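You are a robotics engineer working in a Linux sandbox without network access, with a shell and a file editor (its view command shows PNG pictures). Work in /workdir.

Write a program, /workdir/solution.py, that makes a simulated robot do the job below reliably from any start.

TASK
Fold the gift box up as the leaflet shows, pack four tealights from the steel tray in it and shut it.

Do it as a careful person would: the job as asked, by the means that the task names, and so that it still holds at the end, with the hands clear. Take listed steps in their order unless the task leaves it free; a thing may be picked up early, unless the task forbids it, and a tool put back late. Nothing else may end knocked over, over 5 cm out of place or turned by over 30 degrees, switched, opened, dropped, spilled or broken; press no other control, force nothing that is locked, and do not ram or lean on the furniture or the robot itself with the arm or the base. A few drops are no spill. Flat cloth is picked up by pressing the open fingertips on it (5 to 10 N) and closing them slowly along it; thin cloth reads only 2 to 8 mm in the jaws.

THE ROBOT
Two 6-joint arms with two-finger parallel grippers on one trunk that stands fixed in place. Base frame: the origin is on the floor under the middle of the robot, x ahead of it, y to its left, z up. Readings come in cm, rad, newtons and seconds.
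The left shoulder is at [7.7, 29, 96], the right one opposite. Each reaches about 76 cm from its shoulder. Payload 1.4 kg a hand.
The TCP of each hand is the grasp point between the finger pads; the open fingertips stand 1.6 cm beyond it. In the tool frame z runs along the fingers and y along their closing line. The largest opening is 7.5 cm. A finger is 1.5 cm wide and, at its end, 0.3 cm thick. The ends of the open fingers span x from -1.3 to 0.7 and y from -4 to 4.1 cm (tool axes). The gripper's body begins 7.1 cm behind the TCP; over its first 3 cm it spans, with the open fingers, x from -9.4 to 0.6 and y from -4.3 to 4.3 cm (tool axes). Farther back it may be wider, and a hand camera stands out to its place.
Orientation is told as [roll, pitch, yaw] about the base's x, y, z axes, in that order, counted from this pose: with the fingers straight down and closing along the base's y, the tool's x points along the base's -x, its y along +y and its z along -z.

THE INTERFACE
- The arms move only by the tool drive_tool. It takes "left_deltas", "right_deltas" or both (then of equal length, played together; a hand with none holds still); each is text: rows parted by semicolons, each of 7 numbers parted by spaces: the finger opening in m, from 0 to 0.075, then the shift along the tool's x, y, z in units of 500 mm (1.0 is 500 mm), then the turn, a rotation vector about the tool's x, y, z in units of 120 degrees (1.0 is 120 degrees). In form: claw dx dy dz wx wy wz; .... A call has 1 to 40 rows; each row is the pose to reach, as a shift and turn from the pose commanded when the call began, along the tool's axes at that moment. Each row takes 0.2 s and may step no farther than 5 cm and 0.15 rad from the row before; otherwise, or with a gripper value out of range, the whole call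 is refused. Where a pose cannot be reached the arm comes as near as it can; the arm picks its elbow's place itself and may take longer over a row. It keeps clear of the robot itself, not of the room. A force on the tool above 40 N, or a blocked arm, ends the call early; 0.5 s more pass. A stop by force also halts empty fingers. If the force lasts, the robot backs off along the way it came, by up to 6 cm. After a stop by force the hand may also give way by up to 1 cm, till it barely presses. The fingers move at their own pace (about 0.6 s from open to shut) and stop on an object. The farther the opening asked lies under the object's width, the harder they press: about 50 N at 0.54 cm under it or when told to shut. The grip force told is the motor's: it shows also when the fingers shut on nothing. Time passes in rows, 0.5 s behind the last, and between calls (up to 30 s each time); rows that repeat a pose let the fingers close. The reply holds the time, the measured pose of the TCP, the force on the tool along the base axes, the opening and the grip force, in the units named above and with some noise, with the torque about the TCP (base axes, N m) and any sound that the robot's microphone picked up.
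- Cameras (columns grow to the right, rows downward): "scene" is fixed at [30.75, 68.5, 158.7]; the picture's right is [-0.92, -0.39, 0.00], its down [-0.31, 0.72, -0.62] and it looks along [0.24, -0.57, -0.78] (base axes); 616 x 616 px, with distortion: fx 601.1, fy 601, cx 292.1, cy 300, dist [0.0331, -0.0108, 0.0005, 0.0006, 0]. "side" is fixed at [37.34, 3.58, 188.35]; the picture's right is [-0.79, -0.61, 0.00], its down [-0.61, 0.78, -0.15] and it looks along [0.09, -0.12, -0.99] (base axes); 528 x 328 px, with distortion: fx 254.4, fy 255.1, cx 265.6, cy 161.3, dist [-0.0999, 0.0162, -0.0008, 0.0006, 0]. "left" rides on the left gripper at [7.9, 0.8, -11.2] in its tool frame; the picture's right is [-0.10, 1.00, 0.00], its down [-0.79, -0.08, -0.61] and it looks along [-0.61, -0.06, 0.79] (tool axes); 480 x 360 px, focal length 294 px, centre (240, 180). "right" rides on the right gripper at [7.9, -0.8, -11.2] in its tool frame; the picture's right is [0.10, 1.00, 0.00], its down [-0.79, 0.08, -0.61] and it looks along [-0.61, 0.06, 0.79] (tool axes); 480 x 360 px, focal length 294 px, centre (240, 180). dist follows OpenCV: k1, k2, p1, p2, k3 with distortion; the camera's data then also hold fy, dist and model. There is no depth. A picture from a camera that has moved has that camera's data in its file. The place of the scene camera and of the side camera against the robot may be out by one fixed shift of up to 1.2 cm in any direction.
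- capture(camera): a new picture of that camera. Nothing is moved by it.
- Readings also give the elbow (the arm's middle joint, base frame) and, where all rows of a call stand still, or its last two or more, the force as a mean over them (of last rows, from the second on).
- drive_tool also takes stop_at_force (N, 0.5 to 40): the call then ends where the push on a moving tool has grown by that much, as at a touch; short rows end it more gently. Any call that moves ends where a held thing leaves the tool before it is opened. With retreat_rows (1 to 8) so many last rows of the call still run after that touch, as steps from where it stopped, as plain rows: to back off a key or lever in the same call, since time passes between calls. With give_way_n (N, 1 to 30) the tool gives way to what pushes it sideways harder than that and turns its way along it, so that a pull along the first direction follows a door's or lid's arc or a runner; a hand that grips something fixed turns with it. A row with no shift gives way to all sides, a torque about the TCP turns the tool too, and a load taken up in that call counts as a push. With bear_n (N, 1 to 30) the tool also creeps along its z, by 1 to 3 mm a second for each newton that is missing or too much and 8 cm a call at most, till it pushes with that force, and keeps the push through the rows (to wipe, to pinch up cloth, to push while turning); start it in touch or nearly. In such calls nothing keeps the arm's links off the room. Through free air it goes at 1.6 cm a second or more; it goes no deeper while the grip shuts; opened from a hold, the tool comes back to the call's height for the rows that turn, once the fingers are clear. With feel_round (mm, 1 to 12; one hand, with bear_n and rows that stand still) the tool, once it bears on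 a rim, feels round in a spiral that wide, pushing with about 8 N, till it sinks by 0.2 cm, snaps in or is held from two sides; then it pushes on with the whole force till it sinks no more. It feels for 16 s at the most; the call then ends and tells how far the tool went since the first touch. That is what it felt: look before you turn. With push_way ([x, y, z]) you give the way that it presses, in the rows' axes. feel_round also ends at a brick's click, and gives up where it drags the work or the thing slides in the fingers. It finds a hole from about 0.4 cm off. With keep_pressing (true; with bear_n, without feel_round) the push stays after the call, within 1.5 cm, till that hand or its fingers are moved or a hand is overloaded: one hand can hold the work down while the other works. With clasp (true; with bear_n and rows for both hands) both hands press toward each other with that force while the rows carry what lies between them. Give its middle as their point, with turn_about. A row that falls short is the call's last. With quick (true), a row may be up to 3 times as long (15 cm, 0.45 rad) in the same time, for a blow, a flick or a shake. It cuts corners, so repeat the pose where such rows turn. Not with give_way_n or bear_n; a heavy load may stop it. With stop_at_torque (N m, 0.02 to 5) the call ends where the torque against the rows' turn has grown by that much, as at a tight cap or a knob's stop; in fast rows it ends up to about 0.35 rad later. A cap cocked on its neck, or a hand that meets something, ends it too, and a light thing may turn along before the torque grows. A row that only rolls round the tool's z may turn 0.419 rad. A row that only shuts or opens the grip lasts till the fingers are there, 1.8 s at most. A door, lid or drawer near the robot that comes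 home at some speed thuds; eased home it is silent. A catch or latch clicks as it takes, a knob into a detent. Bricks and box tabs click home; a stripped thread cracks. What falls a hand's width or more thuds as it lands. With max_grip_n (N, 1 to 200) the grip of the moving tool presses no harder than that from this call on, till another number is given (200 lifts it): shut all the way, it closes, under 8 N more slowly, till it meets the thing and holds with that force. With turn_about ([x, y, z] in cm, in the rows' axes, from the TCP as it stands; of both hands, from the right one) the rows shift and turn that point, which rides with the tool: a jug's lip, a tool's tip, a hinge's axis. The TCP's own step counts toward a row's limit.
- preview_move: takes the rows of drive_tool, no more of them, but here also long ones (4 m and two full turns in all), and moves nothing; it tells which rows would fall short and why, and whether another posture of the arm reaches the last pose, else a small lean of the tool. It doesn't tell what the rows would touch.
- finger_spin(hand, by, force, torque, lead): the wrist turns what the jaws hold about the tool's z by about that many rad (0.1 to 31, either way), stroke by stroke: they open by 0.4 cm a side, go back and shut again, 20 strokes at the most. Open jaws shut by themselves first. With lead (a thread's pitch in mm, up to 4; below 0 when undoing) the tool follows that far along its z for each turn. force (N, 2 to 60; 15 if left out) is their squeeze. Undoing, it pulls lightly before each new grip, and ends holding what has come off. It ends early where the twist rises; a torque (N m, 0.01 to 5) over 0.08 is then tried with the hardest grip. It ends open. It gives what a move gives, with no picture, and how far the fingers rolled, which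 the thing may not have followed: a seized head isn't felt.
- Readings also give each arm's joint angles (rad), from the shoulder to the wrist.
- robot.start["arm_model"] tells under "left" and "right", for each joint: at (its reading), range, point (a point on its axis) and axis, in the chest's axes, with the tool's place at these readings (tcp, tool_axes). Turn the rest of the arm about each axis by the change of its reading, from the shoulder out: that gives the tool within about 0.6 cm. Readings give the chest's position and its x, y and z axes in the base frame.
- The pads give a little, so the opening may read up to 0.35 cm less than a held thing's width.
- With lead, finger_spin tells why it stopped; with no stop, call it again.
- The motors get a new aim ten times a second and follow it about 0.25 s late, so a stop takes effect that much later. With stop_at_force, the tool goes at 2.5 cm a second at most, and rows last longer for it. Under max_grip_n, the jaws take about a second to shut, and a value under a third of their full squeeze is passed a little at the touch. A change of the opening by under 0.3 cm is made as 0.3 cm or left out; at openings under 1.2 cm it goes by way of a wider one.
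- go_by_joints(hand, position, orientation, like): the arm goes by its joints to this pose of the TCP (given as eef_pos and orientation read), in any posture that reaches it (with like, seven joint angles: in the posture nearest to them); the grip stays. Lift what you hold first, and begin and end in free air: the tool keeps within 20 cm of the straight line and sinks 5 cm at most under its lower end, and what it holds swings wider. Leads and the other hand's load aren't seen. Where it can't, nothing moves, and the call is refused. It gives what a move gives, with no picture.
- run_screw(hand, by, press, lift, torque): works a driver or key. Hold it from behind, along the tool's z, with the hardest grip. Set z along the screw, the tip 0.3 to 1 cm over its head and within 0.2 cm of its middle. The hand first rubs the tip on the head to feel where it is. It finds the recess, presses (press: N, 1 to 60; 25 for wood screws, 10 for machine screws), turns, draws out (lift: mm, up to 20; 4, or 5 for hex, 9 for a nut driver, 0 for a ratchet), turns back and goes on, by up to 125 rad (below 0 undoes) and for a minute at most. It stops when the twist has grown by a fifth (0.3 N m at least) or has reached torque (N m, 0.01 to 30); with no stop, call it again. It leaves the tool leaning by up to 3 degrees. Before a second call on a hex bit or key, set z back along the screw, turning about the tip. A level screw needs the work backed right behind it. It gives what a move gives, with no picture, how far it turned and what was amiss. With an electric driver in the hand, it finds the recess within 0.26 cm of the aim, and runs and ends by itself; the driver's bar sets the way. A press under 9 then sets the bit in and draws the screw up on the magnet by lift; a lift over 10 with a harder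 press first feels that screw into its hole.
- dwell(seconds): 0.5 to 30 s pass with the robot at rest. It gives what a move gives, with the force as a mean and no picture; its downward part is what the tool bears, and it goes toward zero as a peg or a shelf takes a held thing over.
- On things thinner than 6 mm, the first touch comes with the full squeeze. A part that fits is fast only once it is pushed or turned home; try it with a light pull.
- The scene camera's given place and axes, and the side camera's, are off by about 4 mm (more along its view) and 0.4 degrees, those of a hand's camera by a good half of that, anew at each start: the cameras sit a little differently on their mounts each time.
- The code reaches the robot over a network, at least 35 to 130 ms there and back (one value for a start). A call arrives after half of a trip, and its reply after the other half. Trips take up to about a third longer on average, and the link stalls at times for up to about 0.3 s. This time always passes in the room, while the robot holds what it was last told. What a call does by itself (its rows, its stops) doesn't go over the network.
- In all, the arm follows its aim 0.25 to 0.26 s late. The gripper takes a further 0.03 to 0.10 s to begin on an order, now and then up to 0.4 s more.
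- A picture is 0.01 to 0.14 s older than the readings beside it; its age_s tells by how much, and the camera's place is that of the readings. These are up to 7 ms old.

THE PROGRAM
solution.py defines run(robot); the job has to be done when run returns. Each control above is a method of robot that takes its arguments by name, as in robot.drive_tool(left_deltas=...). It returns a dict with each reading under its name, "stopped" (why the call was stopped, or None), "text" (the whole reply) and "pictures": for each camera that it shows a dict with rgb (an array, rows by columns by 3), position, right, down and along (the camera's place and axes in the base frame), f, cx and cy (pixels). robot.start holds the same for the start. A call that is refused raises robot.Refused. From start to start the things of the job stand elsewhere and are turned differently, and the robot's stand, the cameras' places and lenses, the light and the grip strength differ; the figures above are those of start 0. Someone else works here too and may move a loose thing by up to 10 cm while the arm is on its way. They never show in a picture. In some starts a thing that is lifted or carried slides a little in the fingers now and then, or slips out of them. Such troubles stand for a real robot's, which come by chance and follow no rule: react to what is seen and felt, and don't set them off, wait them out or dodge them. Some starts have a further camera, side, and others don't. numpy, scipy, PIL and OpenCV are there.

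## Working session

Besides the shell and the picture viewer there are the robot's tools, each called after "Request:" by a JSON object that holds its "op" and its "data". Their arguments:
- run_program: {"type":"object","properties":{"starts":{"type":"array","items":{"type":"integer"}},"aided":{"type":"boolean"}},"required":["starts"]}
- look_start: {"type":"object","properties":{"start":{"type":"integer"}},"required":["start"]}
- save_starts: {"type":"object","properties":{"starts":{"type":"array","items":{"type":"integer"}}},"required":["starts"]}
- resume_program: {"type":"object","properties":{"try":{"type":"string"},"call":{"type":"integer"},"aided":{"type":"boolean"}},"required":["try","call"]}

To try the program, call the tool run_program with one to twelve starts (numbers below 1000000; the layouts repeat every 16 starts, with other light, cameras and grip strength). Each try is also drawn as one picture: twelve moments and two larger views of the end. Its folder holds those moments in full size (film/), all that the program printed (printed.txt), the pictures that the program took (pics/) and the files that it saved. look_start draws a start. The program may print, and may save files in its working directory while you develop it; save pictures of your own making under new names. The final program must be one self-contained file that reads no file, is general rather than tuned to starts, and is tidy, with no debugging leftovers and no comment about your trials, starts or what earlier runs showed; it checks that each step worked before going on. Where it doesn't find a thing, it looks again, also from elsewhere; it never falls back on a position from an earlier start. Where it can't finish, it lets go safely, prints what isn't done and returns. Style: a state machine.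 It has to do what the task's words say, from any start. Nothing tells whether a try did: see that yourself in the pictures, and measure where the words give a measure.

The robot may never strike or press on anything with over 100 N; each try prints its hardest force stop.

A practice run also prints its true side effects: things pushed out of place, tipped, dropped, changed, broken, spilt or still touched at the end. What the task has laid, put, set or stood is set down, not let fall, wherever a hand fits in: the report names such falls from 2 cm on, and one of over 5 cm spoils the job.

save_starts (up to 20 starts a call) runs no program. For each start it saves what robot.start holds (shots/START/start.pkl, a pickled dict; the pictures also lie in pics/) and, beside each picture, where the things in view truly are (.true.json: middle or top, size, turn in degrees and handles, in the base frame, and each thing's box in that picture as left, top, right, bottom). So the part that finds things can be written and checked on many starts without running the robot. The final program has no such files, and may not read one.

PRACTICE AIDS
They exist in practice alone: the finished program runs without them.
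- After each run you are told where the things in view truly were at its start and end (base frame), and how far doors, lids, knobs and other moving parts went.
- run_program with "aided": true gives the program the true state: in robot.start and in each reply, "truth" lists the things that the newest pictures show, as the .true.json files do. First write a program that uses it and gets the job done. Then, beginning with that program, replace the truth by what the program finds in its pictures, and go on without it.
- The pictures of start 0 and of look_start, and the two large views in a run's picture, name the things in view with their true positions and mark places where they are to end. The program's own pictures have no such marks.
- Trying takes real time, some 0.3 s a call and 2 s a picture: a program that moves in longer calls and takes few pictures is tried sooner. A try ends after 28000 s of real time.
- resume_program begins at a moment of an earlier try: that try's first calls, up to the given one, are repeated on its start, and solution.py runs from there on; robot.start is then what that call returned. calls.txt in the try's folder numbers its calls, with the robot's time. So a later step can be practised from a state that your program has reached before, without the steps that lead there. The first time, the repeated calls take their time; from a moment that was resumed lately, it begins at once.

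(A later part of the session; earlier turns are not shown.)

```bash
cd /workdir; sed -n 1,190p ex.py
```

```text
from dev import *
L,R=HANDS
class X:
    def __init__(s,b): s.b=b; s.be=b.belief; s.spy=b.robot
    def ang(s,name):
        t=s.spy.truth.get(NAME[name]); return t['now'] if t else 0.0
    def tot(s,name): return s.ang('rim')+s.ang('inner') if name in('rim','inner') else s.ang(name)
    def cheat(s,shift=0.7):
        for n in HINGES:
            if abs(s.ang(n))>1: s.be.expect_angle(n,s.ang(n),2)
        s.be.expect_shift(shift,2)
    def goto(s,H,name,along):
        b=s.b; a=b.arms[H]; C=crease_frame(s.be,name,along); yaw=best_yaw(a,C)
        b.swing(H,C@pose(attitude(yaw,0),[-1,0,14])); s.cheat(); look(b,H); return yaw
    def pinch(s,H,name,along,r,yaw,d=None,tmax=30,end=None,N=16,P=30,hold=0,top=None,step=1):
        b=s.b; a=b.arms[H]; be=s.be; spy=s.spy
        C=crease_frame(be,name,along)
        b.move(H,Stop(C@pose(attitude(yaw,0),[-1,0,8]),7.5)); s.cheat(); look(b,H)
        C=crease_frame(be,name,along); a0=max(0,s.tot(name))
        dmax=7.0-r*cos(a0)-(0.3 if a0>5 else 0); d=dmax if d is None else min(d,dmax)
        side=np.sign((attitude(yaw)[:,1])[0]); t0=0
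        def S(t,g,P,share=1.0,gap=None,v=1.0):
            return Stop(C@pose(ry(t+t0)@attitude(yaw,0),[d-g/2*cos(t),0,0.26+g/2*sin(t)]),gap,[0,0,-P],v,side*g/2*share)
        def state():
            m=inverse(C)@a.tip; y=m[:3,1]*side
            return -np.degrees(np.arcsin(y[2])),m[:3,3]+y*a.opening/2
        def txt():
            t,p=state(); return '%.0f(g%.1f t%.0f x%.1f)'%(s.tot(name),a.opening,t,p[0])
        b.move(H,Stop(C@pose(attitude(yaw,0),[d-3.75,0,1]),7.5)); b.settle(H)
        b.move(H,S(-2,7.5,0,v=0.7),S(-2,7.5,20,0)); print('%s yaw %d a0 %.0f d %.2f: down %s'%(name,yaw,a0,d,txt()),end=' ')
        t0=state()[0]+2; g0=d+r*cos(a0); sh=0.4 if a0<5 else 0.9
        rows=a.commands(a.steps([S(-2,7.5,26,sh)]))
        rows+=[(q[0],max(0,g0-2.0)) for q in a.commands(a.steps([S(-2,g0,26,sh)]*5))]
        b.play({H:rows},max_grip_n=N); a.gap=g0-2; print('catch',txt(),end=' ')
        if a0<5: d=a.opening-r
        ov=r*sin(a0)
        def geom(A):
            x,z=d+r*cos(A),r*sin(A); c=np.hypot(x,z)
            return np.degrees(np.arctan2(z,x)-np.arcsin(ov/c))-2*max(0,1-(A-a0)/30),np.sqrt(c*c-ov*ov)
        path=[]
        for A in np.arange(a0,top or 120,5):
            t,g=geom(A)
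            if t>tmax: break
            path.append((t,g))
            if A-t>65: break
        if end is not None:
            t,g=path[-1]; gend=max(0.25,d*cos(t)+r*cos(end-t)+0.26)
            for gg in np.linspace(g,gend,7)[1:]: path.append((t,gg))
        for i in range(0,len(path),step):
            try: b.move(H,*[S(t,g,P,gap=max(0,g-2,path[-1][1]-0.3 if end else 0),v=0.6) for t,g in path[i:i+step]]); print(txt(),end=' ')
            except Stopped: t,g=state()[0],a.opening; hold=0; break
            t,g=path[min(i+step,len(path))-1]
        for h in range(hold if a.opening<g+0.6 else 0): b.wait(15); print('hold',txt(),end=' ')
        a.gap=a.opening; b.move(H,S(t,6.5,P*0.6,gap=6.5,v=0.5),S(t,6.5,0))
        m=S(t,6.5,0); m.tip=m.tip@pose(place=(0,0,-5)); b.move(H,m,Stop(C@pose(attitude(yaw,0),[-1,0,9]),7.5))
        b.view(H); print('\n   -> rest',spy.angles(),spy.box())
    def park(s,H):
        a=s.b.arms[H]; m=a.aimed_tip.copy(); m[2,3]=max(m[2,3],s.be.table+13); s.b.move(H,Stop(m,speed=4))
        k=1 if H==L else -1
        s.b.swing(H,pose(attitude(0),[30,42*k,94]))
    def hold(s,H,xy,att,P=15,see=True):
        b=s.b
        b.swing(H,s.be.box@pose(att,[*xy,13]))
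        if see: look(b,H)
        B=s.be.box
        b.move(H,Stop(b.arms[H].aimed_tip,0),max_grip_n=200)
        b.move(H,Stop(B@pose(att,[*xy,2]),0,speed=4),Stop(B@pose(att,[*xy,0.2]),speed=1),Stop(B@pose(att,[*xy,0.2]),0,[0,0,-P]))
        say(b,H,'holding')
    def unhold(s,H):
        a=s.b.arms[H]; m=a.aimed_tip.copy(); s.b.move(H,Stop(m)); s.park(H)

def leaning(yaw,toward,lean): return rz(toward)@ry(lean)@rz(-toward)@attitude(yaw)
def spheres_of(arm,tip,near=None):
    q=arm.solve(tip,near)+arm.belief.offsets(arm.hand); d,an=apart(tip,arm.chain.tip(q))
    return arm_spheres(arm.chain,q)+(d+10*an,)
def gap_between(A,B): return (np.linalg.norm(A[0][:,None]-B[0],axis=2)-A[1][:,None]-B[1]).min()
def card_points(be,angles=None):
    P=panel_poses(be.box,angles or be.angles); p=np.vstack([apply(P[n],PANELS[n].samples) for n in NAMES]); return p[p[:,2]>be.table+1]
def choose_hold(b,H,places,others,cards):
    be=b.belief; a=b.arms[H]; o=b.arms[L if H==R else R]; O=[spheres_of(o,t) for t in others]; print('other shortfall',np.round([x[2] for x in O],1))
    O=(np.vstack([x[0] for x in O]),np.concatenate([x[1] for x in O])); best=[]
    for xy in places:
        p=apply(be.box,[*xy,0.2]); off=p-a.chain.points[0]; bearing=np.degrees(np.arctan2(off[1],off[0]))
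        for roll in (-90,-45,0,45,90):
            for tw,lean in [(0,0)]+[(t,l) for t in (-60,-30,0,30,60) for l in (20,35)]:
                T=pose(leaning(bearing+roll,bearing+180+tw,lean),p); S=spheres_of(a,T)
                g1=gap_between(S,O); g2=min(gap_between((S[0][1:],S[1][1:]),(cards,np.zeros(len(cards)))),(S[0][3:,2]-S[1][3:]).min()-be.table)
                best.append((min(g1,4)+2*min(g2,1.5)-5*S[2]-0.02*lean-0.005*abs(roll),xy,roll,tw,lean,round(float(g1),1),round(float(g2),1),round(float(S[2]),1),T))
    best=max(best,key=lambda t:t[0]); print('hold',best[1:-1]); return best[-1]
def hold_at(x,H,T,P=22):
    b=x.b; B0=x.be.box; up=lambda h: pose(place=(0,0,h))@x.be.box@inverse(B0)@T
    b.swing(H,up(11)); b.move(H,Stop(b.arms[H].aimed_tip,0),max_grip_n=200); look(b,H)
    b.move(H,Stop(up(2),speed=4),Stop(up(0),speed=1),Stop(up(0),0,[0,0,-P])); say(b,H,'holding')
def flatten(s,H,name,along,r,yaw,target,d=5.2,t1=28,N=25,P=26,hold=0):
    b=s.b; a=b.arms[H]; be=s.be; spy=s.spy
    C=crease_frame(be,name,along)
    b.move(H,Stop(C@pose(attitude(yaw,0),[0.5,0,9]),7.5)); s.cheat(); look(b,H)
    C=crease_frame(be,name,along); a0=max(0,s.tot(name)); d=min(d,6.7-r*cos(a0)); side=np.sign((attitude(yaw)[:,1])[0]); t0=0
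    def S(t,g,P,share=1.0,gap=None,v=1.0):
        return Stop(C@pose(ry(t+t0)@attitude(yaw,0),[d-g/2*cos(t),0,0.26+g/2*sin(t)]),gap,[0,0,-P],v,side*g/2*share)
    def state():
        m=inverse(C)@a.tip; y=m[:3,1]*side
        return -np.degrees(np.arcsin(y[2])),m[:3,3]+y*a.opening/2
    def txt():
        t,p=state(); return '%.0f(g%.1f t%.0f x%.1f)'%(s.tot(name),a.opening,t,p[0])
    b.move(H,Stop(C@pose(attitude(yaw,0),[d-3.75,0,1]),7.5)); b.settle(H)
    b.move(H,S(-2,7.5,0,v=0.7),S(-2,7.5,20,0),max_grip_n=N); print('%s yaw %d a0 %.0f d %.2f: down %s'%(name,yaw,a0,d,txt()),end=' ')
    t0=state()[0]+2
    def gap(A,t):
        if A-t<90: return d*cos(t)+r*cos(A-t)-0.25
        return (d*sin(A)+0.13*(1+cos(A))-0.3*cos(A-t))/sin(A-t)-0.4
    b.move(H,S(0,7.5,P),S(5,gap(a0,5),P,gap=gap(a0,5)))
    for A in np.linspace(a0,target,5)[1:]:
        t=min(t1,5+(A-a0)*0.5); g=gap(A,t); b.move(H,S(t,g,P,gap=g,v=0.6)); print('%.0f:'%A,txt(),end=' ')
    if hold: b.wait(hold); print('hold',txt(),end=' ')
    b.move(H,S(t,7.5,P*0.6,gap=7.5,v=0.5),S(10,7.5,P*0.3),S(10,7.5,0))
    m=S(10,7.5,0); m.tip=m.tip@pose(place=(0,0,-5)); b.move(H,m,Stop(C@pose(attitude(yaw,0),[0.5,0,9]),7.5))
    b.view(H); print('\n   -> rest',spy.angles(),spy.box())
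def carry(s,H,name,goal,along=0):
    b=s.b; be=s.be; a=b.arms[H]; C=crease_frame(be,name,along); yaw=best_yaw(a,C,tilts=(0,))
    G=pose(attitude(yaw),[0,0,1.8]); up=pose(place=(0,0,7))
    b.swing(H,C@pose(place=(0,0,11))@G); b.move(H,Stop(C@up@G,4)); s.cheat(0.3); look(b,H); C=crease_frame(be,name,along)
    b.move(H,Stop(C@pose(place=(0,0,4))@G),Stop(C@G,speed=1.5)); b.settle(H); b.move(H,Stop(C@G,0),Stop(C@G,0),max_grip_n=25); say(b,H,'gripped')
    held=inverse(a.tip)@be.box; T=pose(rz(goal[2]),[goal[0],goal[1],be.table]); way=T@inverse(be.box)@C@G; lift=pose(place=(0,0,0.3))
    b.move(H,Stop(lift@C@G),Stop(lift@way,speed=1.5),Stop(way)); b.settle(H); now=a.tip@held; say(b,H,'carried')
    b.move(H,Stop(way,4),Stop(way,4),Stop(up@way)); be.expect_shift(0.5,2,now); s.cheat(0); look(b,H); print(s.spy.box())
def ear_way(b,H,name,box=None):
    be=b.belief; a=b.arms[H]; k=1 if name[-1]=='+' else -1; f=-1 if 'front' in name else 1; ang=dict(be.angles); box=be.box if box is None else box
    rad=4.2 if f<0 else 3.8
    def at(A,off=0,z=1.2):
        ang[name]=A; P=panel_poses(box,ang)[name]; p=apply(P,[k*(8.15+1.0),f*(8.32+rad),-off]); n=-P[:3,2]; p[2]=be.table+z
        out=np.degrees(np.arctan2(n[1],n[0])); o=p-a.chain.points[0]; bearing=np.degrees(np.arctan2(o[1],o[0]))
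        mid=np.degrees(np.arctan2(*(f*box[1::-1,1]))); rel=wrap(mid-bearing)+(wrap(out-mid) if A>90 else 0); fin=np.clip(rel,-108,108)
        att=leaning(bearing+fin,out,np.interp(A,[110,135],[0,22])*sin(min(90,abs(rel-fin)*1.5))); g=np.interp(A,[100,120],[4,0])
        sd=np.sign(k*box[:3,0]@attitude(mid)[:,1])
        return Stop(pose(att,p)@pose(place=(-0.7,-sd*g/2,0)),g,speed=1.5)
    return at
def trace(b,H,stops,limit=4,gain=0.5,tag=''):
    a=b.arms[H]
    for st in stops:
        b.move(H,*(st if isinstance(st,list) else [st])); a.insist(limit,gain)
        if tag: say(b,H,tag+' %s'%np.round(a.extra[:3],1))
def ear(s,H,name,end=155,air=False):
    b=s.b; be=s.be; a=b.arms[H]; at=ear_way(b,H,name); a0=be.angles[name]; up=lambda m,h: Stop(pose(place=(0,0,h))@m.tip,m.gap,speed=1.5)
    b.swing(H,up(at(a0,1.5),10).tip); b.move(H,Stop(a.aimed_tip,at(a0).gap),max_grip_n=200); s.cheat(0.3); look(b,H); at=ear_way(b,H,name); a0=be.angles[name]
    if air:
        b.move(H,up(at(a0,1.5),6)); b.settle(H)
        for As in ((0,15,30,40),(55,70,85,100),(115,130,145,155)): b.move(H,*[up(at(A),6) for A in As]); say(b,H,'air')
    b.move(H,up(at(a0,1.5),5),at(a0,1.5)); b.settle(H)
    trace(b,H,[[at(A-10),at(A)] for A in (15,40,65,90,112,134,end)]+[at(end)],tag='e')
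    m=at(115); a.extra[:]=0
    b.move(H,at(end-20),m,up(m,8)); s.cheat(0.3); b.view(H); say(b,H,'rest')
def u(A): return np.array([-cos(A),sin(A)])
def chain_point(th,phi,s,off=0.13):
    return [0,0.13]+4.77*u(th)+0.68*u(th+0.55*phi)+s*u(th+phi)+off*u(th+phi-90)
def nudge(s,H,name,along=-2,to=0.5):
    b=s.b; be=s.be; a=b.arms[H]; C=crease_frame(be,name,along); yaw=best_yaw(a,C,tilts=(0,)); r=4.75*cos(min(90,s.ang(name)))
    P=lambda x,z,v=2.5: Stop(C@pose(attitude(yaw),[x+2,0,z]),4,speed=v)
    b.swing(H,P(-r-1.5,11).tip); b.move(H,P(-r-1.5,7),P(-r-1.5,3.2),P(-r-0.5,3.2)); trace(b,H,[P(-0.2,3.2,1),P(to,3.2,1)],tag='n'); b.wait(5); a.extra[:]=0
    b.move(H,P(-1.7,3.2,1),P(-1.7,9)); b.view(H); say(b,H,'nudged')
class Roll:
    def __init__(s,b,H):
        s.C=crease_frame(b.belief,'front',0); s.yaw=best_yaw(b.arms[H],s.C); s.side=np.sign(attitude(s.yaw)[0,1])
    def F(s,t,xz,g=0): return s.C@pose(ry(-t)@attitude(s.yaw),[xz[0]+g/2*cos(t),0,xz[1]+g/2*sin(t)])
    def outer(s,t,xz,g,f=(0,0),v=1.5): return Stop(s.F(t,xz,g),g,s.C[:3,:3]@[f[0],0,f[1]],v,-s.side*g/2)
    def inner(s,t,xz,g,f=(0,0),v=1.5): return Stop(s.F(t,xz,-g),g,s.C[:3,:3]@[f[0],0,f[1]],v,s.side*g/2)
def rake(x,H,r):
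    b=x.b; a=b.arms[H]; th0=x.ang('front'); ph0=x.tot('inner')
    def edge(th,phi): return chain_point(th,phi,4.68)-1.1*u(125)-[0.3,0]
    e=edge(th0,ph0)
    b.move(H,r.inner(-15,e+[-1.5,4],4.5,v=2.5),r.inner(-15,e+[-1.2,0],4.5),max_grip_n=200); b.settle(H)
    for th,phi in ((th0+3,ph0+10),(58,38),(66,57)):
        trace(b,H,[r.inner(-15,edge(th,phi),4.5,1.3*u(th+phi+110))],tag='%d %d'%(th,phi))
    for th,phi,t in ((73,73,-8),(79,88,5),(83,102,18),(85,120,15),(87,138,10),(88,156,5),(89,170,2)):
        p=chain_point(th,phi,3.5,0.2); n=u(th-90); g=(0.13-(p-[0,0.13])@n)/(-(np.array([cos(t),sin(t)])@n))
        g=max(g,4.5) if phi<95 else g
        trace(b,H,[r.inner(t,p,g,2.2*u(min(th+phi+90,260)),1)],limit=6,tag='%d %d g%.1f'%(th,phi,g))
    b.move(H,r.inner(0,(0.4,1.6),0,(2,0)),r.inner(0,(0.4,1.6),0,(2,0))); say(b,H,'squeezed')
    trace(b,H,[r.inner(0,(0.6,1.6),0,(2,0))]*2,limit=6,tag='push'); a.extra[:]=0
    b.move(H,r.inner(0,(1.9,1.8),3),r.inner(0,(1.9,9),3)); x.cheat(0.3); look(b,H); say(b,H,'rest')
def tuck(x,H,r,S=3.6):
    b=x.b; a=b.arms[H]; th0=x.ang('front'); ph0=x.tot('inner')
    def st(th,phi,t,f=0,extra=0,lift=0):
        p=chain_point(th,phi,S,0.2+lift); n=u(th-90); g=(0.13-(p-[0,0.13])@n)/(-(np.array([cos(t),sin(t)])@n))
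        return r.inner(t,p,min(7.5,g+extra),f*u(min(th+phi+100,265)),1)
    b.move(H,r.inner(30,(-1,12),7.5),st(th0,ph0,50,0,1.5,1.5),max_grip_n=200); b.settle(H); say(b,H,'over')
    for th,phi,t in ((76,ph0+8,48),(79,80,40),(82,97,30),(84,113,20),(85,130,12)):
        trace(b,H,[st(th,phi,t,2.0)],limit=6,tag='%d %d'%(th,phi))
    trace(b,H,[r.outer(5,(-0.3,z),3.3,(0,-2),1) for z in (1.8,0.9,0.3,0.2)],limit=7,tag='deep')
    a.extra[:]=0
```

```bash
cd /workdir; sed -n 191,360p ex.py
```

```text
    for g in (2.4,1.8,1.2,0): b.move(H,r.outer(0,(-0.1,0.35),g,(1,-1),1),r.outer(0,(-0.1,0.35),g,(1,-1),1)); say(b,H,'close')
    trace(b,H,[r.outer(0,(0.4,0.35),0,(2,0))]*2,limit=6,tag='push'); a.extra[:]=0
    b.move(H,r.inner(0,(1.9,1.0),3),r.inner(0,(1.9,9),3)); x.cheat(0.3); look(b,H); say(b,H,'rest')
def grip_front(x,H,X=0):
    b=x.b; a=b.arms[H]; r=Roll(b,H); P=lambda z,g,f=0: Stop(pose(place=X*b.belief.box[:3,0])@r.F(0,(0.33,z)),g,[0,0,-f])
    b.move(H,P(8,4),P(1.5,4)); b.settle(H); b.move(H,P(1.5,0),P(1.5,0),P(1.5,0,5),max_grip_n=30); say(b,H,'gripped')
def ear_b(x,H,name,end=166,lead=2.85,z=3.0,rad=2.9):
    b=x.b; be=b.belief; a=b.arms[H]; k=1 if name[-1]=='+' else -1; f=-1 if 'front' in name else 1
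    att=attitude(-90*f if lead>1 else 90*f)
    def at(e,off=0,up=0,out=0.7):
        c=np.array([k*8.15,f*8.32])+rad*np.array([-k*sin(e),f*cos(e)])+(0.13+off)*np.array([k*cos(e),f*sin(e)])
        pad=k*c[0]+(0.35 if e<90 else 0); g=max(0.0 if e<40 else 0.5,8.28+out-pad)
        return Stop(be.box@pose(att,[k*(pad+g/2),c[1]+f*lead,z+up]),g,speed=1.5)
    e0=x.ang(name)
    b.swing(H,at(e0,1.3,8).tip); x.cheat(0.3); look(b,H)
    b.move(H,at(e0,1.3,4),at(e0,1.3),max_grip_n=200); b.settle(H); say(b,H,'by')
    trace(b,H,[[at(A-10),at(A)] for A in (25,50,75,100,122,142) if A>e0+10],tag='e'); a.extra[:]=0
    b.move(H,at(end,out=0),at(end,out=0)); say(b,H,'pinched')
    m=at(120); b.move(H,at(140),m,at(120,up=6)); b.view(H); say(b,H,'rest')
def easy_yaw(a,places,yaws):
    def cost(y):
        c=0
        for p in places:
            T=pose(attitude(y),p); d,an=a.shortfall(T); c+=d+10*an+0.1*abs(a.solve(T)[5])
        return c
    return min(yaws,key=cost)
def ear_c(x,H,name,end=160,z=3.2,rad=3.0):
    b=x.b; be=b.belief; a=b.arms[H]; k=1 if name[-1]=='+' else -1; f=-1 if 'front' in name else 1
    byaw=np.degrees(be.x[2]); yaw=easy_yaw(a,[apply(be.box,[k*10,f*11.3,z])],[byaw+s+d for s in(90,-90) for d in (-20,-10,0,10,20)])
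    att=attitude(yaw); corners=np.array([(0.7,0.5,0),(0.7,-0.5,0),(-1.1,0.35,0),(-1.1,-0.35,0)])@att.T
    def at(e,off=0,up=0):
        n=be.box[:3,:3]@[k*cos(e),f*sin(e),0]; d=be.box[:3,:3]@[-k*sin(e),f*cos(e),0]
        w=np.exp(-(corners@n)/0.15); c=w@corners/w.sum()
        p=apply(be.box,[k*8.15,f*8.32,z+up])+rad*d+(0.13+off-(corners@n).min())*n-(c@d)*d
        return Stop(pose(att,p),0,speed=1.5)
    e0=x.ang(name); print(name,'yaw',yaw,'short',a.shortfall(at(0,1.2).tip))
    b.swing(H,at(e0,1.2,8).tip); x.cheat(0.3); look(b,H)
    b.move(H,at(e0,1.2,4),at(e0,1.2),max_grip_n=200); b.settle(H); say(b,H,'by')
    trace(b,H,[[at(A-12),at(A)] for A in (25,50,75,100,122,142,end) if A>e0+10]+[at(end)],tag='e'); a.extra[:]=0
    b.move(H,at(135),at(110),at(85,0.5),at(85,0.5,up=7)); b.view(H); say(b,H,'rest')
def drag_tray(x,goal):
    b=x.b; a=b.arms[R]; t=x.spy.truth['steel tray']; c=np.array([*t['centre'][:2],74.4]); att=attitude(0); g=np.array([*goal,74.4])
    b.swing(R,pose(att,c+[0,0,12])); b.move(R,Stop(a.aimed_tip,0),max_grip_n=200); b.move(R,Stop(pose(att,c+[0,0,3]),0)); b.settle(R)
    b.move(R,Stop(pose(att,c),0,speed=1),Stop(pose(att,c),0,[0,0,-7])); d=(g-c)/np.linalg.norm(g-c)
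    b.move(R,Stop(pose(att,g),0,[0,0,-7]+3*d,1.5)); print('tip',a.tip[:3,3],x.spy.truth['steel tray']['centre'],x.spy.truth['steel tray']['yaw'])
    m=a.tip; b.move(R,Stop(m),Stop(pose(place=(0,0,12))@m)); b.view(R); print(x.spy.truth['steel tray']['centre'],x.spy.truth['steel tray']['yaw'],[l['centre'] for l in x.spy.lights])
def ear_p(x,H,name,end=162,z=3.2,rad=3.0,g=4):
    b=x.b; be=b.belief; a=b.arms[H]; k=1 if name[-1]=='+' else -1; f=-1 if 'front' in name else 1
    byaw=np.degrees(be.x[2]); yaw=easy_yaw(a,[apply(be.box,[k*7.5,f*11.3,z])],[byaw+90*f+d for d in (-30,-20,-10,0,10,20,30)])
    att=attitude(yaw); sd=np.sign(k*be.box[:3,0]@att[:,1]); corners=np.array([(0.7,sd*g/2,0),(0.7,sd*(g/2+0.5),0),(-1.1,sd*g/2,0),(-1.1,sd*(g/2+0.35),0)])@att.T
    def at(e,off=0,up=0):
        n=be.box[:3,:3]@[k*cos(e),f*sin(e),0]; d=be.box[:3,:3]@[-k*sin(e),f*cos(e),0]
        w=np.exp(-(corners@n)/0.15); c=w@corners/w.sum()
        p=apply(be.box,[k*8.15,f*8.32,z+up])+rad*d+(0.13+off-(corners@n).min())*n-(c@d)*d
        return Stop(pose(att,p),g,speed=1.5)
    e0=x.ang(name); print(name,'yaw',yaw,'short',np.round(a.shortfall(at(0,1.2).tip),2))
    b.swing(H,at(e0,1.2,8).tip); b.move(H,Stop(a.aimed_tip,4.5),max_grip_n=200); x.cheat(0.3); look(b,H)
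    b.move(H,at(e0,1.2,4),at(e0,1.2)); b.settle(H)
    trace(b,H,[[at(A-12),at(A)] for A in (30,65,100,130,end) if A>e0+10]+[at(end)],tag='e'); b.wait(4); a.extra[:]=0
    b.move(H,at(135),at(110),at(85,0.5),at(85,0.5,up=7)); b.view(H); say(b,H,'rest')
def move_box(x,H,goal):
    b=x.b; be=b.belief; a=b.arms[H]; held=inverse(a.tip)@be.box; T=pose(rz(goal[2]),[goal[0],goal[1],be.table]); way=T@inverse(be.box)@a.aimed_tip
    b.move(H,Stop(a.aimed_tip),Stop(way,speed=1.5)); b.settle(H); b.move(H,Stop(way,None,[0,0,-5])); be.expect_shift(0.5,2,a.tip@held); say(b,H,'moved')
def raise_panel(x,H,name,along,r,target,want):
    yaw=x.goto(H,name,along)
    for k in range(6):
        a0=x.ang(name)
        if a0>=want: break
        if a0<8: x.pinch(H,name,along,r,yaw,top=40,step=9)
        elif a0<22: x.pinch(H,name,along,r,yaw,tmax=35,step=4)
        elif a0<55: x.pinch(H,name,along,r,yaw,d=3.4,tmax=36,end=135,N=14,step=5)
        else: flatten(x,H,name,along,r,yaw,target,d=4.6)
        if a0>=55: break
def lid_point(th,phi,s,off=0.13): return [0,0.13]+4.77*u(th)+s*u(th+phi)+off*u(th+phi-90)
class Lid(Roll):
    def __init__(s,b,H):
        s.C=crease_frame(b.belief,'back',0); s.yaw=best_yaw(b.arms[H],s.C,x=-8,tilts=(0,-30)); s.side=np.sign(attitude(s.yaw)[0,1])
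def lift_lid(x,H):
    b=x.b; a=b.arms[H]; r=Lid(b,H); print('yaw',r.yaw)
    def at(A,g,back=0):
        p=lid_point(A*0.93,A*0.07,16.3,0)+(1.7+back)*u(A+92); return Stop(r.F(-A,p),g,speed=2)
    b.swing(H,at(0,4,8).tip); x.cheat(0.3); look(b,H); r=Lid(b,H)
    b.move(H,at(0,4,4),at(0,4)); b.settle(H); b.grip(H,0,18); say(b,H,'gripped')
    b.move(H,*[at(A,0) for A in (10,20,30,40,52)]); say(b,H,'lifted')
    b.move(H,*[at(A,0) for A in (40,30,20)]); b.grip(H,5); b.move(H,at(20,5,5)); say(b,H,'let go')
    b.move(H,Stop(r.F(10,(-19,15)),7.5)); x.cheat(0.3); x.be.expect_angle('back',10,6); x.be.expect_angle('lid',0,4); look(b,H)
def shut_lid(x,H,O):
    b=x.b; a=b.arms[H]; r=Lid(b,H); th,ph=x.be.angles['back'],x.be.angles['lid']; e=lid_point(th,ph,16.3); print('lid end',e,th,ph,x.spy.truth['gift box lid flap']); assert e[1]>0.9
    b.move(H,r.outer(50,(e[0]-3.5,9),7.5,v=3),r.outer(50,(e[0]-2.5,max(0.5,e[1]-2.5)),7.5),r.outer(50,(e[0]+2,max(0.5,e[1]-2.5)),7.5)); say(b,H,'under')
    for way in (((22,12,50,14.3),(34,20,50,14.3)),((44,28,50,14.3),(52,38,48,14.3),(58,47,45,14.3))):
        b.move(H,*[r.outer(t,lid_point(th,ph,s),7.5,0.5*u(th+ph+90),2) for th,ph,t,s in way]); say(b,H,'up')
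    f=Roll(b,O); o=b.arms[O]
    b.move(O,Stop(f.F(0,(0.33,1.5)),3),Stop(f.F(0,(0.33,6.5))),Stop(f.F(30,(-3,6.5)),0),Stop(f.F(35,(-1.5,1.8))),Stop(f.F(35,(-0.5,1.8))),max_grip_n=200); say(b,O,'stop')
    save(None,b,'upright')
    for th,ph,t,s in ((63,57,40,14),(67,68,35,13.6),(70,78,30,13.2),(72,86,25,12.8),(74,93,22,12.5),(80,94,20,12.5)):
        trace(b,H,[r.outer(t,lid_point(th,ph,s),7.5,1.0*u(th+ph+90),1.5)],tag='%d %d'%(th,ph))
    a.extra[:]=0
    assert x.ang('lid')>72; b.move(H,r.outer(20,lid_point(88,92,13),7.5,(1,-4),1)); say(b,H,'down')
    b.move(H,r.outer(20,lid_point(91,89,13),7.5,(2,-8),1)); say(b,H,'press'); b.wait(3)
    save(None,b,'pressed')
    b.move(H,r.outer(20,lid_point(90,90,13),7.5),r.outer(20,lid_point(90,90,13)+[0,9],7.5)); b.view(H); b.wait(3); say(b,H,'rest'); print(b.heard)
def pack(x,H):
    b=x.b; be=b.belief; a=b.arms[H]; t=x.spy.truth['steel tray']['centre']; z=be.table
    def lights(v,h=2.1): return v.find_tealights(be.camera(v)[0],be.table+h)
    def at(p,h,back=0,g=7,v=2.5,lean=None):
        o=p-a.chain.points[0]; lean=np.clip((np.hypot(o[0],o[1])-43)*3,0,35)
        return Stop(pose(attitude(np.degrees(np.arctan2(o[1],o[0])),-lean),[p[0],p[1],z+h])@pose(place=(0,0,-back)),g,speed=v)
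    b.swing(H,at(np.array(t)-[5,0,0],20,lean=0).tip); b.grip(H,7.5); v=b.view(H); be.see_fingertips(v); todo=lights(v)
    if len(todo)==3: i=np.argmax([np.linalg.norm(todo[k-1]-todo[k-2]) for k in range(3)]); todo.append(todo[i-1]+todo[i-2]-todo[i])
    print('lights',np.round(todo,1),[l['centre'] for l in x.spy.lights])
    for p,(X,Y) in zip(todo,((-3.1,-2.7),(3.1,-2.7),(-3.1,3.5),(3.1,3.5))):
        b.move(H,at(p,1,11,v=4)); v=b.view(H); p=min(lights(v),key=lambda q:np.linalg.norm(q-p))
        b.move(H,at(p,1,2.8),at(p,1,-0.2,v=1.2)); b.settle(H); b.grip(H,0,12); say(b,H,'took %s'%np.round(p,1))
        place=apply(be.box,[X,Y,0])
        b.move(H,at(p,11,g=0),at(place,1,11,g=0,v=4)); x.cheat(0.3); v=look(b,H)
        held=v.find_tealights(be.camera(v)[0],a.tip[2,3]+1.3); off=min([q-a.tip[:3,3] for q in held],key=np.linalg.norm) if held else None; print('held',off,a.opening,a.joints)
        off=np.zeros(3) if off is None or np.linalg.norm(off[:2])>1.5 else off*[1,1,0]
        place=apply(be.box,[X,Y,0])-off
        b.move(H,at(place,6.8,0,0),at(place,3.4,0,0)); b.settle(H); b.move(H,at(place,0.55,0,0,v=1)); say(b,H,'set'); b.grip(H,6.2); b.move(H,at(place,11,0,6.2))
    b.view(H); I=inverse(pose(rz(x.spy.truth['gift box']['yaw']),x.spy.truth['gift box']['centre'])); print(np.round([apply(I,l['centre']) for l in x.spy.lights],1))
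def front_stop(x,O,z=3.0):
    b=x.b; f=Roll(b,O)
    b.swing(O,f.F(35,(-3,10))); b.move(O,Stop(b.arms[O].aimed_tip,0),max_grip_n=200); b.move(O,Stop(f.F(35,(-2,z))),Stop(f.F(35,(-0.6,z)),speed=1)); say(b,O,'stop')
def shut_lid(x,H,O):
    b=x.b; a=b.arms[H]; r=Lid(b,H); b.swing(H,r.F(10,(-19,15))); b.grip(H,7.5); x.cheat(0.3); look(b,H); r=Lid(b,H)
    th,ph=x.be.angles['back'],x.be.angles['lid']; e=lid_point(th,ph,16.3); print('lid end',e,th,ph); assert e[1]>0.9
    b.move(H,r.outer(50,(e[0]-3.5,9),7.5,v=3),r.outer(50,(e[0]-2.5,max(0.5,e[1]-2.5)),7.5),r.outer(50,(e[0]+2,max(0.5,e[1]-2.5)),7.5)); say(b,H,'under')
    for way in (((18,8,50,14.3),(35,11,50,14)),((55,12,50,13.8),(75,14,48,13.5)),((88,24,45,13.2),(90,36,42,13))):
        b.move(H,*[r.outer(t,lid_point(th,ph,s),7.5,0.5*u(th+ph+90),2) for th,ph,t,s in way]); say(b,H,'up'); b.view('scene')
    for th,ph,t,s in ((90,48,40,13),(89,60,35,13),(86,72,30,13),(83,82,25,13),(83,88,22,13),(85,91,20,13)):
        trace(b,H,[r.outer(t,lid_point(th,ph,s),7.5,1.0*u(th+ph+90),1.5)],tag='%d %d'%(th,ph)); b.view('scene')
    a.extra[:]=0
    assert x.ang('lid')>72; b.move(H,r.outer(20,lid_point(88,92,13),7.5,(1,-4),1)); say(b,H,'down'); b.view('scene')
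    b.move(H,r.outer(20,lid_point(91,89,13),7.5,(2,-8),1)); say(b,H,'press'); b.wait(3); b.view('scene')
    save(None,b,'pressed')
    b.move(H,r.outer(20,lid_point(90,90,13),7.5),r.outer(20,lid_point(90,90,13)+[0,9],7.5)); b.view(H); b.wait(3); say(b,H,'rest'); print(b.heard)
def lift_by_wing(x,H,name):
    b=x.b; be=b.belief; a=b.arms[H]; k=1 if name[-1]=='+' else -1; yaw=best_yaw(a,crease_frame(be,name,24)); tilt=x.ang(name)-90
    def at(A,g,back=0,rel=0.33):
        ang=dict(be.angles,back=A*0.8,lid=A*0.2); P=panel_poses(be.box,ang); p=apply(P[name],[k*(7.65+1.9),24,0.13])
        att=(crease_frame(be,name,24) if A==0 else C)[:3,:3]@ry(tilt)@attitude(yaw); att=rotation(be.box[:3,0]*np.radians(A*(1-rel)))@att
        return Stop(pose(att,p)@pose(place=(0,0,-back)),g,speed=2)
    b.swing(H,at(0,4,9).tip); x.cheat(0.3); look(b,H); C=crease_frame(be,name,24)
    b.move(H,at(0,4,4),at(0,4)); b.settle(H); b.grip(H,0,12); say(b,H,'gripped')
    for As in ((10,20,30,40),(52,65)): b.move(H,*[at(A,0) for A in As]); say(b,H,'lifted')
    b.wait(2); b.move(H,*[at(A,0) for A in (52,40,28)]); b.grip(H,4); b.move(H,at(28,4,6)); say(b,H,'let go')
    be.expect_angle('back',15,6); be.expect_angle('lid',0,4)
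def shut_lid(x,H,O):
    b=x.b; a=b.arms[H]; r=Lid(b,H); b.swing(H,r.F(10,(-19,19))); b.grip(H,7.5); x.be.expect_shift(0.5,2); look(b,H); r=Lid(b,H)
    th,ph=x.be.angles['back'],x.be.angles['lid']; e=lid_point(th,ph,16.3); print('lid end',e,th,ph); assert e[1]>0.9
    z=max(0.5,e[1]-2.5)
    b.move(H,r.outer(50,(e[0]-4,e[1]+7),7.5,v=3),r.outer(50,(e[0]-2.5,z),7.5),r.outer(50,(e[0]+2,z),7.5)); say(b,H,'under')
    for way in (((th+10,8,50,14.3),(max(th+15,35),11,50,14),(55,12,50,13.8),(75,14,48,13.5)),((88,24,45,13.2),(90,36,42,13),(90,48,38,13),(90,60,32,13),(90,70,26,13))):
        b.move(H,*[r.outer(t,lid_point(th,ph,s),7.5,0.5*u(th+ph+90),2) for th,ph,t,s in way]); say(b,H,'up')
    b.move(H,r.outer(22,lid_point(90,80,13),7.5,(0,-1),1),r.outer(20,lid_point(90,88,13),7.5,(0,-1),1)); say(b,H,'low')
    if a.tip[2,3]-a.aimed_tip[2,3]>1.2:
        b.move(H,r.outer(26,lid_point(90,70,13),7.5,(0,-1),1)); b.settle(H); say(b,H,'eased')
        f=Roll(b,O); b.move(O,Stop(f.F(35,(-1.5,3))),Stop(f.F(35,(-1.5,7.6))),Stop(f.F(35,(0,7.6)))); b.settle(O); say(b,O,'by')
        trace(b,O,[Stop(f.F(35,(1.8,7.6)),force=f.C[:3,0],speed=0.7)]*2,tag='nudge')
        b.move(H,r.outer(22,lid_point(82,88,13),7.5,(0,-2),1)); say(b,H,'in'); b.arms[O].extra[:]=0
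        b.move(O,Stop(f.F(35,(-2.5,7.6))),Stop(f.F(35,(-2.5,3))),Stop(f.F(35,(-0.6,3)))); say(b,H,'now')
    b.move(H,r.outer(20,lid_point(90,90,13),7.5,(0,-4),1)); say(b,H,'down'); b.view('scene')
    assert x.ang('lid')>81
    b.move(H,r.outer(20,lid_point(90,90,13),7.5,(0,-12),1)); say(b,H,'press'); b.wait(3); b.view('scene')
    save(None,b,'pressed')
    b.move(H,r.outer(20,lid_point(90,90,13),7.5),r.outer(20,lid_point(90,90,13)+[0,9],7.5)); b.view(H); say(b,H,'rest'); b.wait(10); say(b,H,'rest'); print(b.heard)
```

```bash
cd /workdir; D=runs/055_start4; cut -c1-260 $D/log.txt | tail -50; ls $D $D/film; cat shots/4/pics/*scene*.true.json | head -c 5000
```

```text
   -> rest be-=88 w-=86 flap=93 be+=90 w+=97 39.8 2.3 -179
lights [[ 31.9 -45.2  76.1]
 [ 37.5 -39.3  76.1]
 [ 38.4 -51.4  76.1]
 [ 44.  -45.5  76.1]] [[30.2, -46.0, 75.4], [42.3, -46.6, 75.4], [35.9, -40.2, 75.4], [36.5, -52.4, 75.4]]
[627] took [ 32.2 -45.2  76.1] r tip 11.3,48.0,0.9 err 0.5,0.4,0.1 g4.7 N15 | be-=88? w-=86 flap=93 be+=90? w+=97 | 39.8 2.3 -179
[629] look right  64/107 box [41.44  3.03] -176.7 table 73.97 | front=91~2 rim=81~2 inner=98~2 flap=93~2 s+=88~1 fe+=90~2 be+=90~2 w+=97~2 s-=88~2 fe-=90~2 be-=88~2 w-=86~2
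held None 4.73 [0.74 0.55 1.64 0.57 1.59 0.02]
[634] set r tip -3.3,-2.9,1.5 err -0.2,-0.2,1.0 g4.7 N14 | be-=88 w-=86? flap=93? be+=90 w+=97? | 39.8 2.3 -179
[641] took [ 38.  -39.2  76.1] r tip 5.9,41.9,0.6 err 0.1,0.0,-0.2 g4.7 N12 | be-=88 w-=86 flap=93 be+=90 w+=97 | 39.8 2.3 -179
[643] look right  72/111 box [41.45  3.04] -177.1 table 73.97 | front=90~2 rim=81~2 inner=98~2 flap=93~2 s+=88~1 fe+=90~2 be+=90~2 w+=97~2 s-=87~1 fe-=90~2 be-=88~2 w-=86~2
held [0.09 0.28 1.3 ] 4.73 [0.83 0.67 1.36 0.95 1.59 0.02]
[648] set r tip 3.5,-2.4,1.1 err 0.3,0.1,0.5 g4.7 N13 | be-=88 w-=86? flap=93? be+=90 w+=97 | 39.8 2.3 -179
[657] took [ 38.8 -51.1  76.1] r tip 5.6,54.3,1.1 err 0.1,0.4,0.3 g4.7 N12 | be-=88? w-=86 flap=93 be+=90? w+=97 | 39.8 2.3 -179
[659] look right  85/131 box [41.37  2.86] -177.4 table 73.97 | front=92~2 rim=81~2 inner=98~2 flap=93~2 s+=89~1 fe+=90~2 be+=90~2 w+=97~2 s-=88~1 fe-=90~2 be-=88~1 w-=86~2
held [-0.11  0.03  1.3 ] 4.73 [0.64 0.63 1.44 0.87 1.59 0.02]
[662] set r tip -3.0,3.5,1.3 err 0.2,-0.0,0.7 g4.7 N12 | be-=88 w-=86? flap=93? be+=90 w+=97? | 39.8 2.3 -179
[668] took [ 45.1 -44.8  76.1] r tip -1.6,47.9,0.7 err -0.0,0.1,-0.1 g4.8 N15 | be-=85? w-=86 flap=93 be+=90? w+=97 | 39.8 2.3 -179
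[670] look right  119/167 box [41.37  3.  ] -177.5 table 73.97 | front=88~1 rim=81~2 inner=98~2 flap=93~2 s+=89~1 fe+=90~2 be+=90~1 w+=97~2 s-=88~1 fe-=90~2 be-=85~1 w-=86~2
held [-0.01  0.16  1.3 ] 4.76 [0.73 0.85 1.04 1.31 1.58 0.02]
[675] set r tip 3.3,3.8,0.7 err 0.2,0.1,0.2 g4.8 N16 | be-=85 w-=86? flap=93? be+=90 w+=97? | 39.8 2.3 -179
[[-4.4 -3.5  1.2]
 [ 3.2 -2.3  1.2]
 [-3.3  3.5  1.2]
 [ 3.1  3.8  1.2]]
[681] stop l tip -0.1,-9.5,3.0 err -0.1,-0.2,0.0 g0.0 N45 | be-=85 w-=86? flap=93? be+=90 w+=97 | 39.8 2.3 -179
CHECKPOINT packed call 681
[683] look right  128/241 box [41.09  3.1 ] -177.6 table 73.98 | front=90~2 rim=81~2 inner=98~2 flap=93~1 s+=89~1 fe+=90~2 be+=90~2 w+=97~1 s-=89~2 fe-=90~2 be-=85~2 w-=86~1
[687] gripped r tip 7.4,24.1,2.3 err 0.0,0.1,0.3 g0.3 N15 | be-=85? w-=86 flap=93 be+=90? w+=97 | 39.8 2.3 -179
[688] lifted r tip 7.7,20.7,11.1 err 0.3,1.1,0.2 g0.3 N15 | be-=85? w-=86 lid=8 flap=93 be+=90 w+=96 | 39.7 2.8 -180 tilt 7
[689] lifted r tip 8.5,15.5,14.2 err 1.0,1.0,0.0 g0.3 N9 | back=42 be-=85? w-=86? lid=8 flap=93 be+=90 w+=81 | 39.6 3.1 178 tilt 3
[693] let go r tip 6.8,20.0,14.1 err 0.1,0.4,-0.1 g4.0 N0 | back=13? be-=85? w-=86 flap=93 be+=90 w+=96 | 39.6 2.3 -179
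[696] look right  123/135 box [40.79  3.2 ] -178.0 table 73.98 | front=90~2 rim=81~2 inner=98~2 back=11~2 flap=92~1 s+=89~1 fe+=90~2 be+=90~2 w+=97~1 s-=89~1 fe-=90~2 be-=85~2 w-=86~1
lid end [-20.65   4.32] 11.41817110145941 0.5327941449626417
[697] under r tip 0.2,24.9,4.4 err 0.2,-0.0,-0.3 g7.5 N0 | back=13 be-=85? w-=86 flap=93 be+=90? w+=96 | 39.6 2.3 -179
[698] up r tip 0.0,7.8,20.7 err 0.0,0.0,-0.3 g7.5 N1 | back=13? be-=88 w-=86 lid=11 flap=93 be+=90? w+=96 | 39.6 3.0 -180
[699] up r tip -0.1,-6.9,11.5 err -0.1,-0.1,0.4 g7.5 N0 | back=90 be-=88? w-=87 lid=68 flap=93 be+=90? w+=96 | 39.6 3.0 -180
[700] low r tip -0.1,-7.6,9.8 err -0.1,0.3,3.0 g7.5 N0 | back=90 be-=88? w-=87 lid=75 flap=93 be+=90? w+=96 | 39.6 3.0 -180
[704] eased r tip 0.2,-6.9,11.0 err 0.2,0.0,-0.2 g7.5 N0 | back=90 be-=88? w-=87 lid=71 flap=93 be+=90? w+=96 | 39.6 3.0 -180
[708] by l tip 0.3,-8.7,7.5 err 0.3,-0.1,-0.1 g0.0 N45 | back=90 be-=88? w-=87 lid=70 flap=93 be+=90? w+=96 | 39.6 3.0 -180
[709] nudge [ 0.  -1.8 -0.6] l tip -0.1,-8.0,7.3 err -0.1,-1.1,-0.3 g0.0 N45 | back=88 be-=88? w-=87 lid=72 flap=94 be+=90? w+=96 | 39.6 3.0 -180
[710] nudge [ 0.1 -3.4 -1.1] l tip -0.1,-7.9,7.3 err -0.1,-1.0,-0.3 g0.0 N45 | back=87 be-=88? w-=87 lid=72 flap=95 be+=90? w+=96 | 39.6 3.0 -180
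[711] in r tip 0.1,-5.8,9.2 err 0.1,1.1,0.6 g7.5 N0 | back=86 be-=88? w-=87 lid=80 flap=95 be+=90? w+=96 | 39.6 2.9 -180
[712] now r tip 0.3,-6.0,8.3 err 0.3,0.9,-0.4 g7.5 N0 | back=89 be-=88? w-=87 lid=82 flap=94 be+=90? w+=96 | 39.6 2.8 -179
[713] down r tip 0.1,-6.5,6.2 err 0.1,1.4,-0.1 g7.5 N0 | back=90 be-=88? w-=88 lid=92 flap=93 be+=90? w+=96 | 39.6 2.8 -179
[715] press r tip 0.2,-6.4,6.1 err 0.2,1.5,-0.2 g7.5 N0 | back=90 be-=88? w-=88 lid=92 flap=93 be+=90? w+=96 | 39.6 2.8 -179
CHECKPOINT pressed call 717
[719] rest r tip -0.2,-7.0,14.2 err -0.2,0.9,-1.1 g7.5 N0 | back=83 be-=89 w-=87 lid=65 flap=93 be+=89 w+=96 | 39.6 2.8 -179
[720] rest r tip -0.1,-7.1,14.4 err -0.1,0.8,-0.9 g7.5 N0 | back=83 be-=89 w-=87 lid=65 flap=93 be+=89 w+=96 | 39.6 2.8 -180

runs/055_start4:
calls.txt
film
film.png
fit_602_right.png
fit_604_right.png
fit_629_right.png
fit_643_right.png
fit_659_right.png
fit_670_right.png
fit_683_right.png
fit_696_right.png
log.txt
packed.pkl
pics
pressed.pkl
printed.txt
solution.py

runs/055_start4/film:
00_1022s.png
01_1078s.png
02_1078s.png
03_1135s.png
04_1135s.png
05_1195s.png
06_1195s.png
07_1200s.png
08_1200s.png
09_1213s.png
10_1213s.png
11_1213s.png
{"time_s": 0.0, "things": [{"name": "gift box", "centre": [36.0, 14.0, 74.1], "size": [16.3, 17.3, 0.3], "yaw": -172.0, "tilt": 0, "foot_top_z": [74.0, 74.3], "box": [69, 348, 234, 453]}, {"name": "tealight", "centre": [29.7, -34.6, 75.4], "size": [4.9, 4.9, 2.0], "yaw": 81.0, "tilt": 0, "foot_top_z": [74.4, 76.4], "box": [366, 258, 394, 279]}, {"name": "gift box inside", "top": [36.0, 13.8, 74.3], "size": [13.6, 13.6], "yaw": -172.0}, {"name": "tealight", "centre": [41.8, -36.0, 75.4], "size": [4.9, 4.9, 2.0], "yaw": 61.0, "tilt": 0, "foot_top_z": [74.4, 76.4], "box": [316, 234, 344, 254]}, {"name":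 "tealight", "centre": [35.9, -29.2, 75.4], "size": [4.9, 4.9, 2.0], "yaw": 101.0, "tilt": 0, "foot_top_z": [74.4, 76.4], "box": [319, 258, 349, 279]}, {"name": "tealight", "centre": [35.6, -41.4, 75.4], "size": [4.9, 4.9, 2.0], "yaw": 41.0, "tilt": 0, "foot_top_z": [74.4, 76.4], "box": [361, 233, 388, 253]}, {"name": "steel tray", "centre": [35.7, -35.3, 74.6], "size": [17.0, 19.0, 1.2], "yaw": -139.0, "tilt": 0, "foot_top_z": [74.0, 75.2], "box": [306, 232, 406, 292]}, {"name": "gift box right lid wing", "centre": [29.5, -9.1, 74.1], "handles": [[28.4, -10.4, 74.1]], "moves": "turns", "axis": [-0.14, 0.99, 0.0], "pivot": [31.3, -8.5, 74.1], "now": 0.0, "shut_open": [90.0, 0.0], "box": [263, 315, 319, 364]}, {"name": "gift box right back ear", "centre": [27.1, 1.6, 74.1], "handles": [[27.8, -0.4, 74.1]], "moves": "turns", "axis": [-0.99, -0.14, 0.0], "pivot": [26.6, 4.2, 74.1], "now": 0.0, "shut_open": [90.0, 0.0], "box": [236, 368, 275, 385]}, {"name": "gift box lid", "centre": [39.0, -7.5, 74.1], "moves": "turns", "axis": [-0.99, -0.14, 0.0], "pivot": [37.8, 0.6, 74.1], "now": 0.0, "shut_open": [90.0, 0.0], "box": [170, 298, 306, 354]}, {"name": "gift box back wall", "centre": [37.5, 3.0, 74.1], "moves": "turns", "axis": [-0.99, -0.14, 0.0], "pivot": [37.2, 5.4, 74.1], "now": -0.0, "shut_open": [90.0, 0.0], "box": [149, 333, 204, 368]}, {"name": "gift box right side", "centre": [25.5, 12.5, 74.1], "moves": "turns", "axis": [-0.14, 0.99, 0.0], "pivot": [27.9, 12.8, 74.1], "now": 0.0, "shut_open": [90.0, 0.0], "box": [164, 384, 236, 453]}, {"name": "gift box lid flap", "centre": [40.4, -17.5, 74.1], "handles": [[40.5, -18.7, 74.1]], "moves": "turns", "axis": [-0.99, -0.14, 0.0], "pivot": [40.1, -15.5, 74.1], "now": 0.0, "shut_open": [90.0, 0.0], "box": [260, 283, 308, 312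]}, {"name": "gift box left lid wing", "centre": [48.5, -6.5, 74.1], "handles": [[50.0, -7.3, 74.1]], "moves": "turns", "axis": [0.14, -0.99, 0.0], "pivot": [46.6, -6.4, 74.1], "now": 0.0, "shut_open": [90.0, 0.0], "box": [167, 286, 209, 332]}, {"name": "gift box left back ear", "centre": [47.9, 4.5, 74.1], "handles": [[47.3, 2.3, 74.1]], "moves": "turns", "axis": [-0.99, -0.14, 0.0], "pivot": [47.6, 7.2, 74.1], "now": 0.0, "shut_open": [90.0, 0.0], "box": [125, 325, 168, 348]}, {"name": "gift box right front ear", "centre": [24.0, 23.6, 74.1], "handles": [[24.1, 25.9, 74.1]], "moves": "turns", "axis": [0.99, 0.14, 0.0], "pivot": [24.3, 20.7, 74.1], "now": -0.0, "shut_open": [90.0, 0.0], "box": [142, 452, 170, 474]}]}
```

```bash
cd /workdir; ls v pics | head -80; ls runs/055_start4/pics | tail; tail -5 runs/055_start4/calls.txt | cut -c1-200; ls runs/055_start4/film
```

```text
pics:

v:
a.png
all.py
b.png
blank.png
blank_avg.npy
cal.pkl
cal2.pkl
leaf.png
left.png
m.png
sc0.png
sc1.png
side.png
top.png
z.png
764_right.json
764_right.png
782_scene.json
782_scene.png
785_scene.json
785_scene.png
787_right.json
787_right.png
789_scene.json
789_scene.png
717 1199.7 s capture
718 1202.1 s drive_tool
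719 1202.2 s capture
720 1212.9 s dwell
721 1213.0 s capture
00_1022s.png
01_1078s.png
02_1078s.png
03_1135s.png
04_1135s.png
05_1195s.png
06_1195s.png
07_1200s.png
08_1200s.png
09_1213s.png
10_1213s.png
11_1213s.png
```

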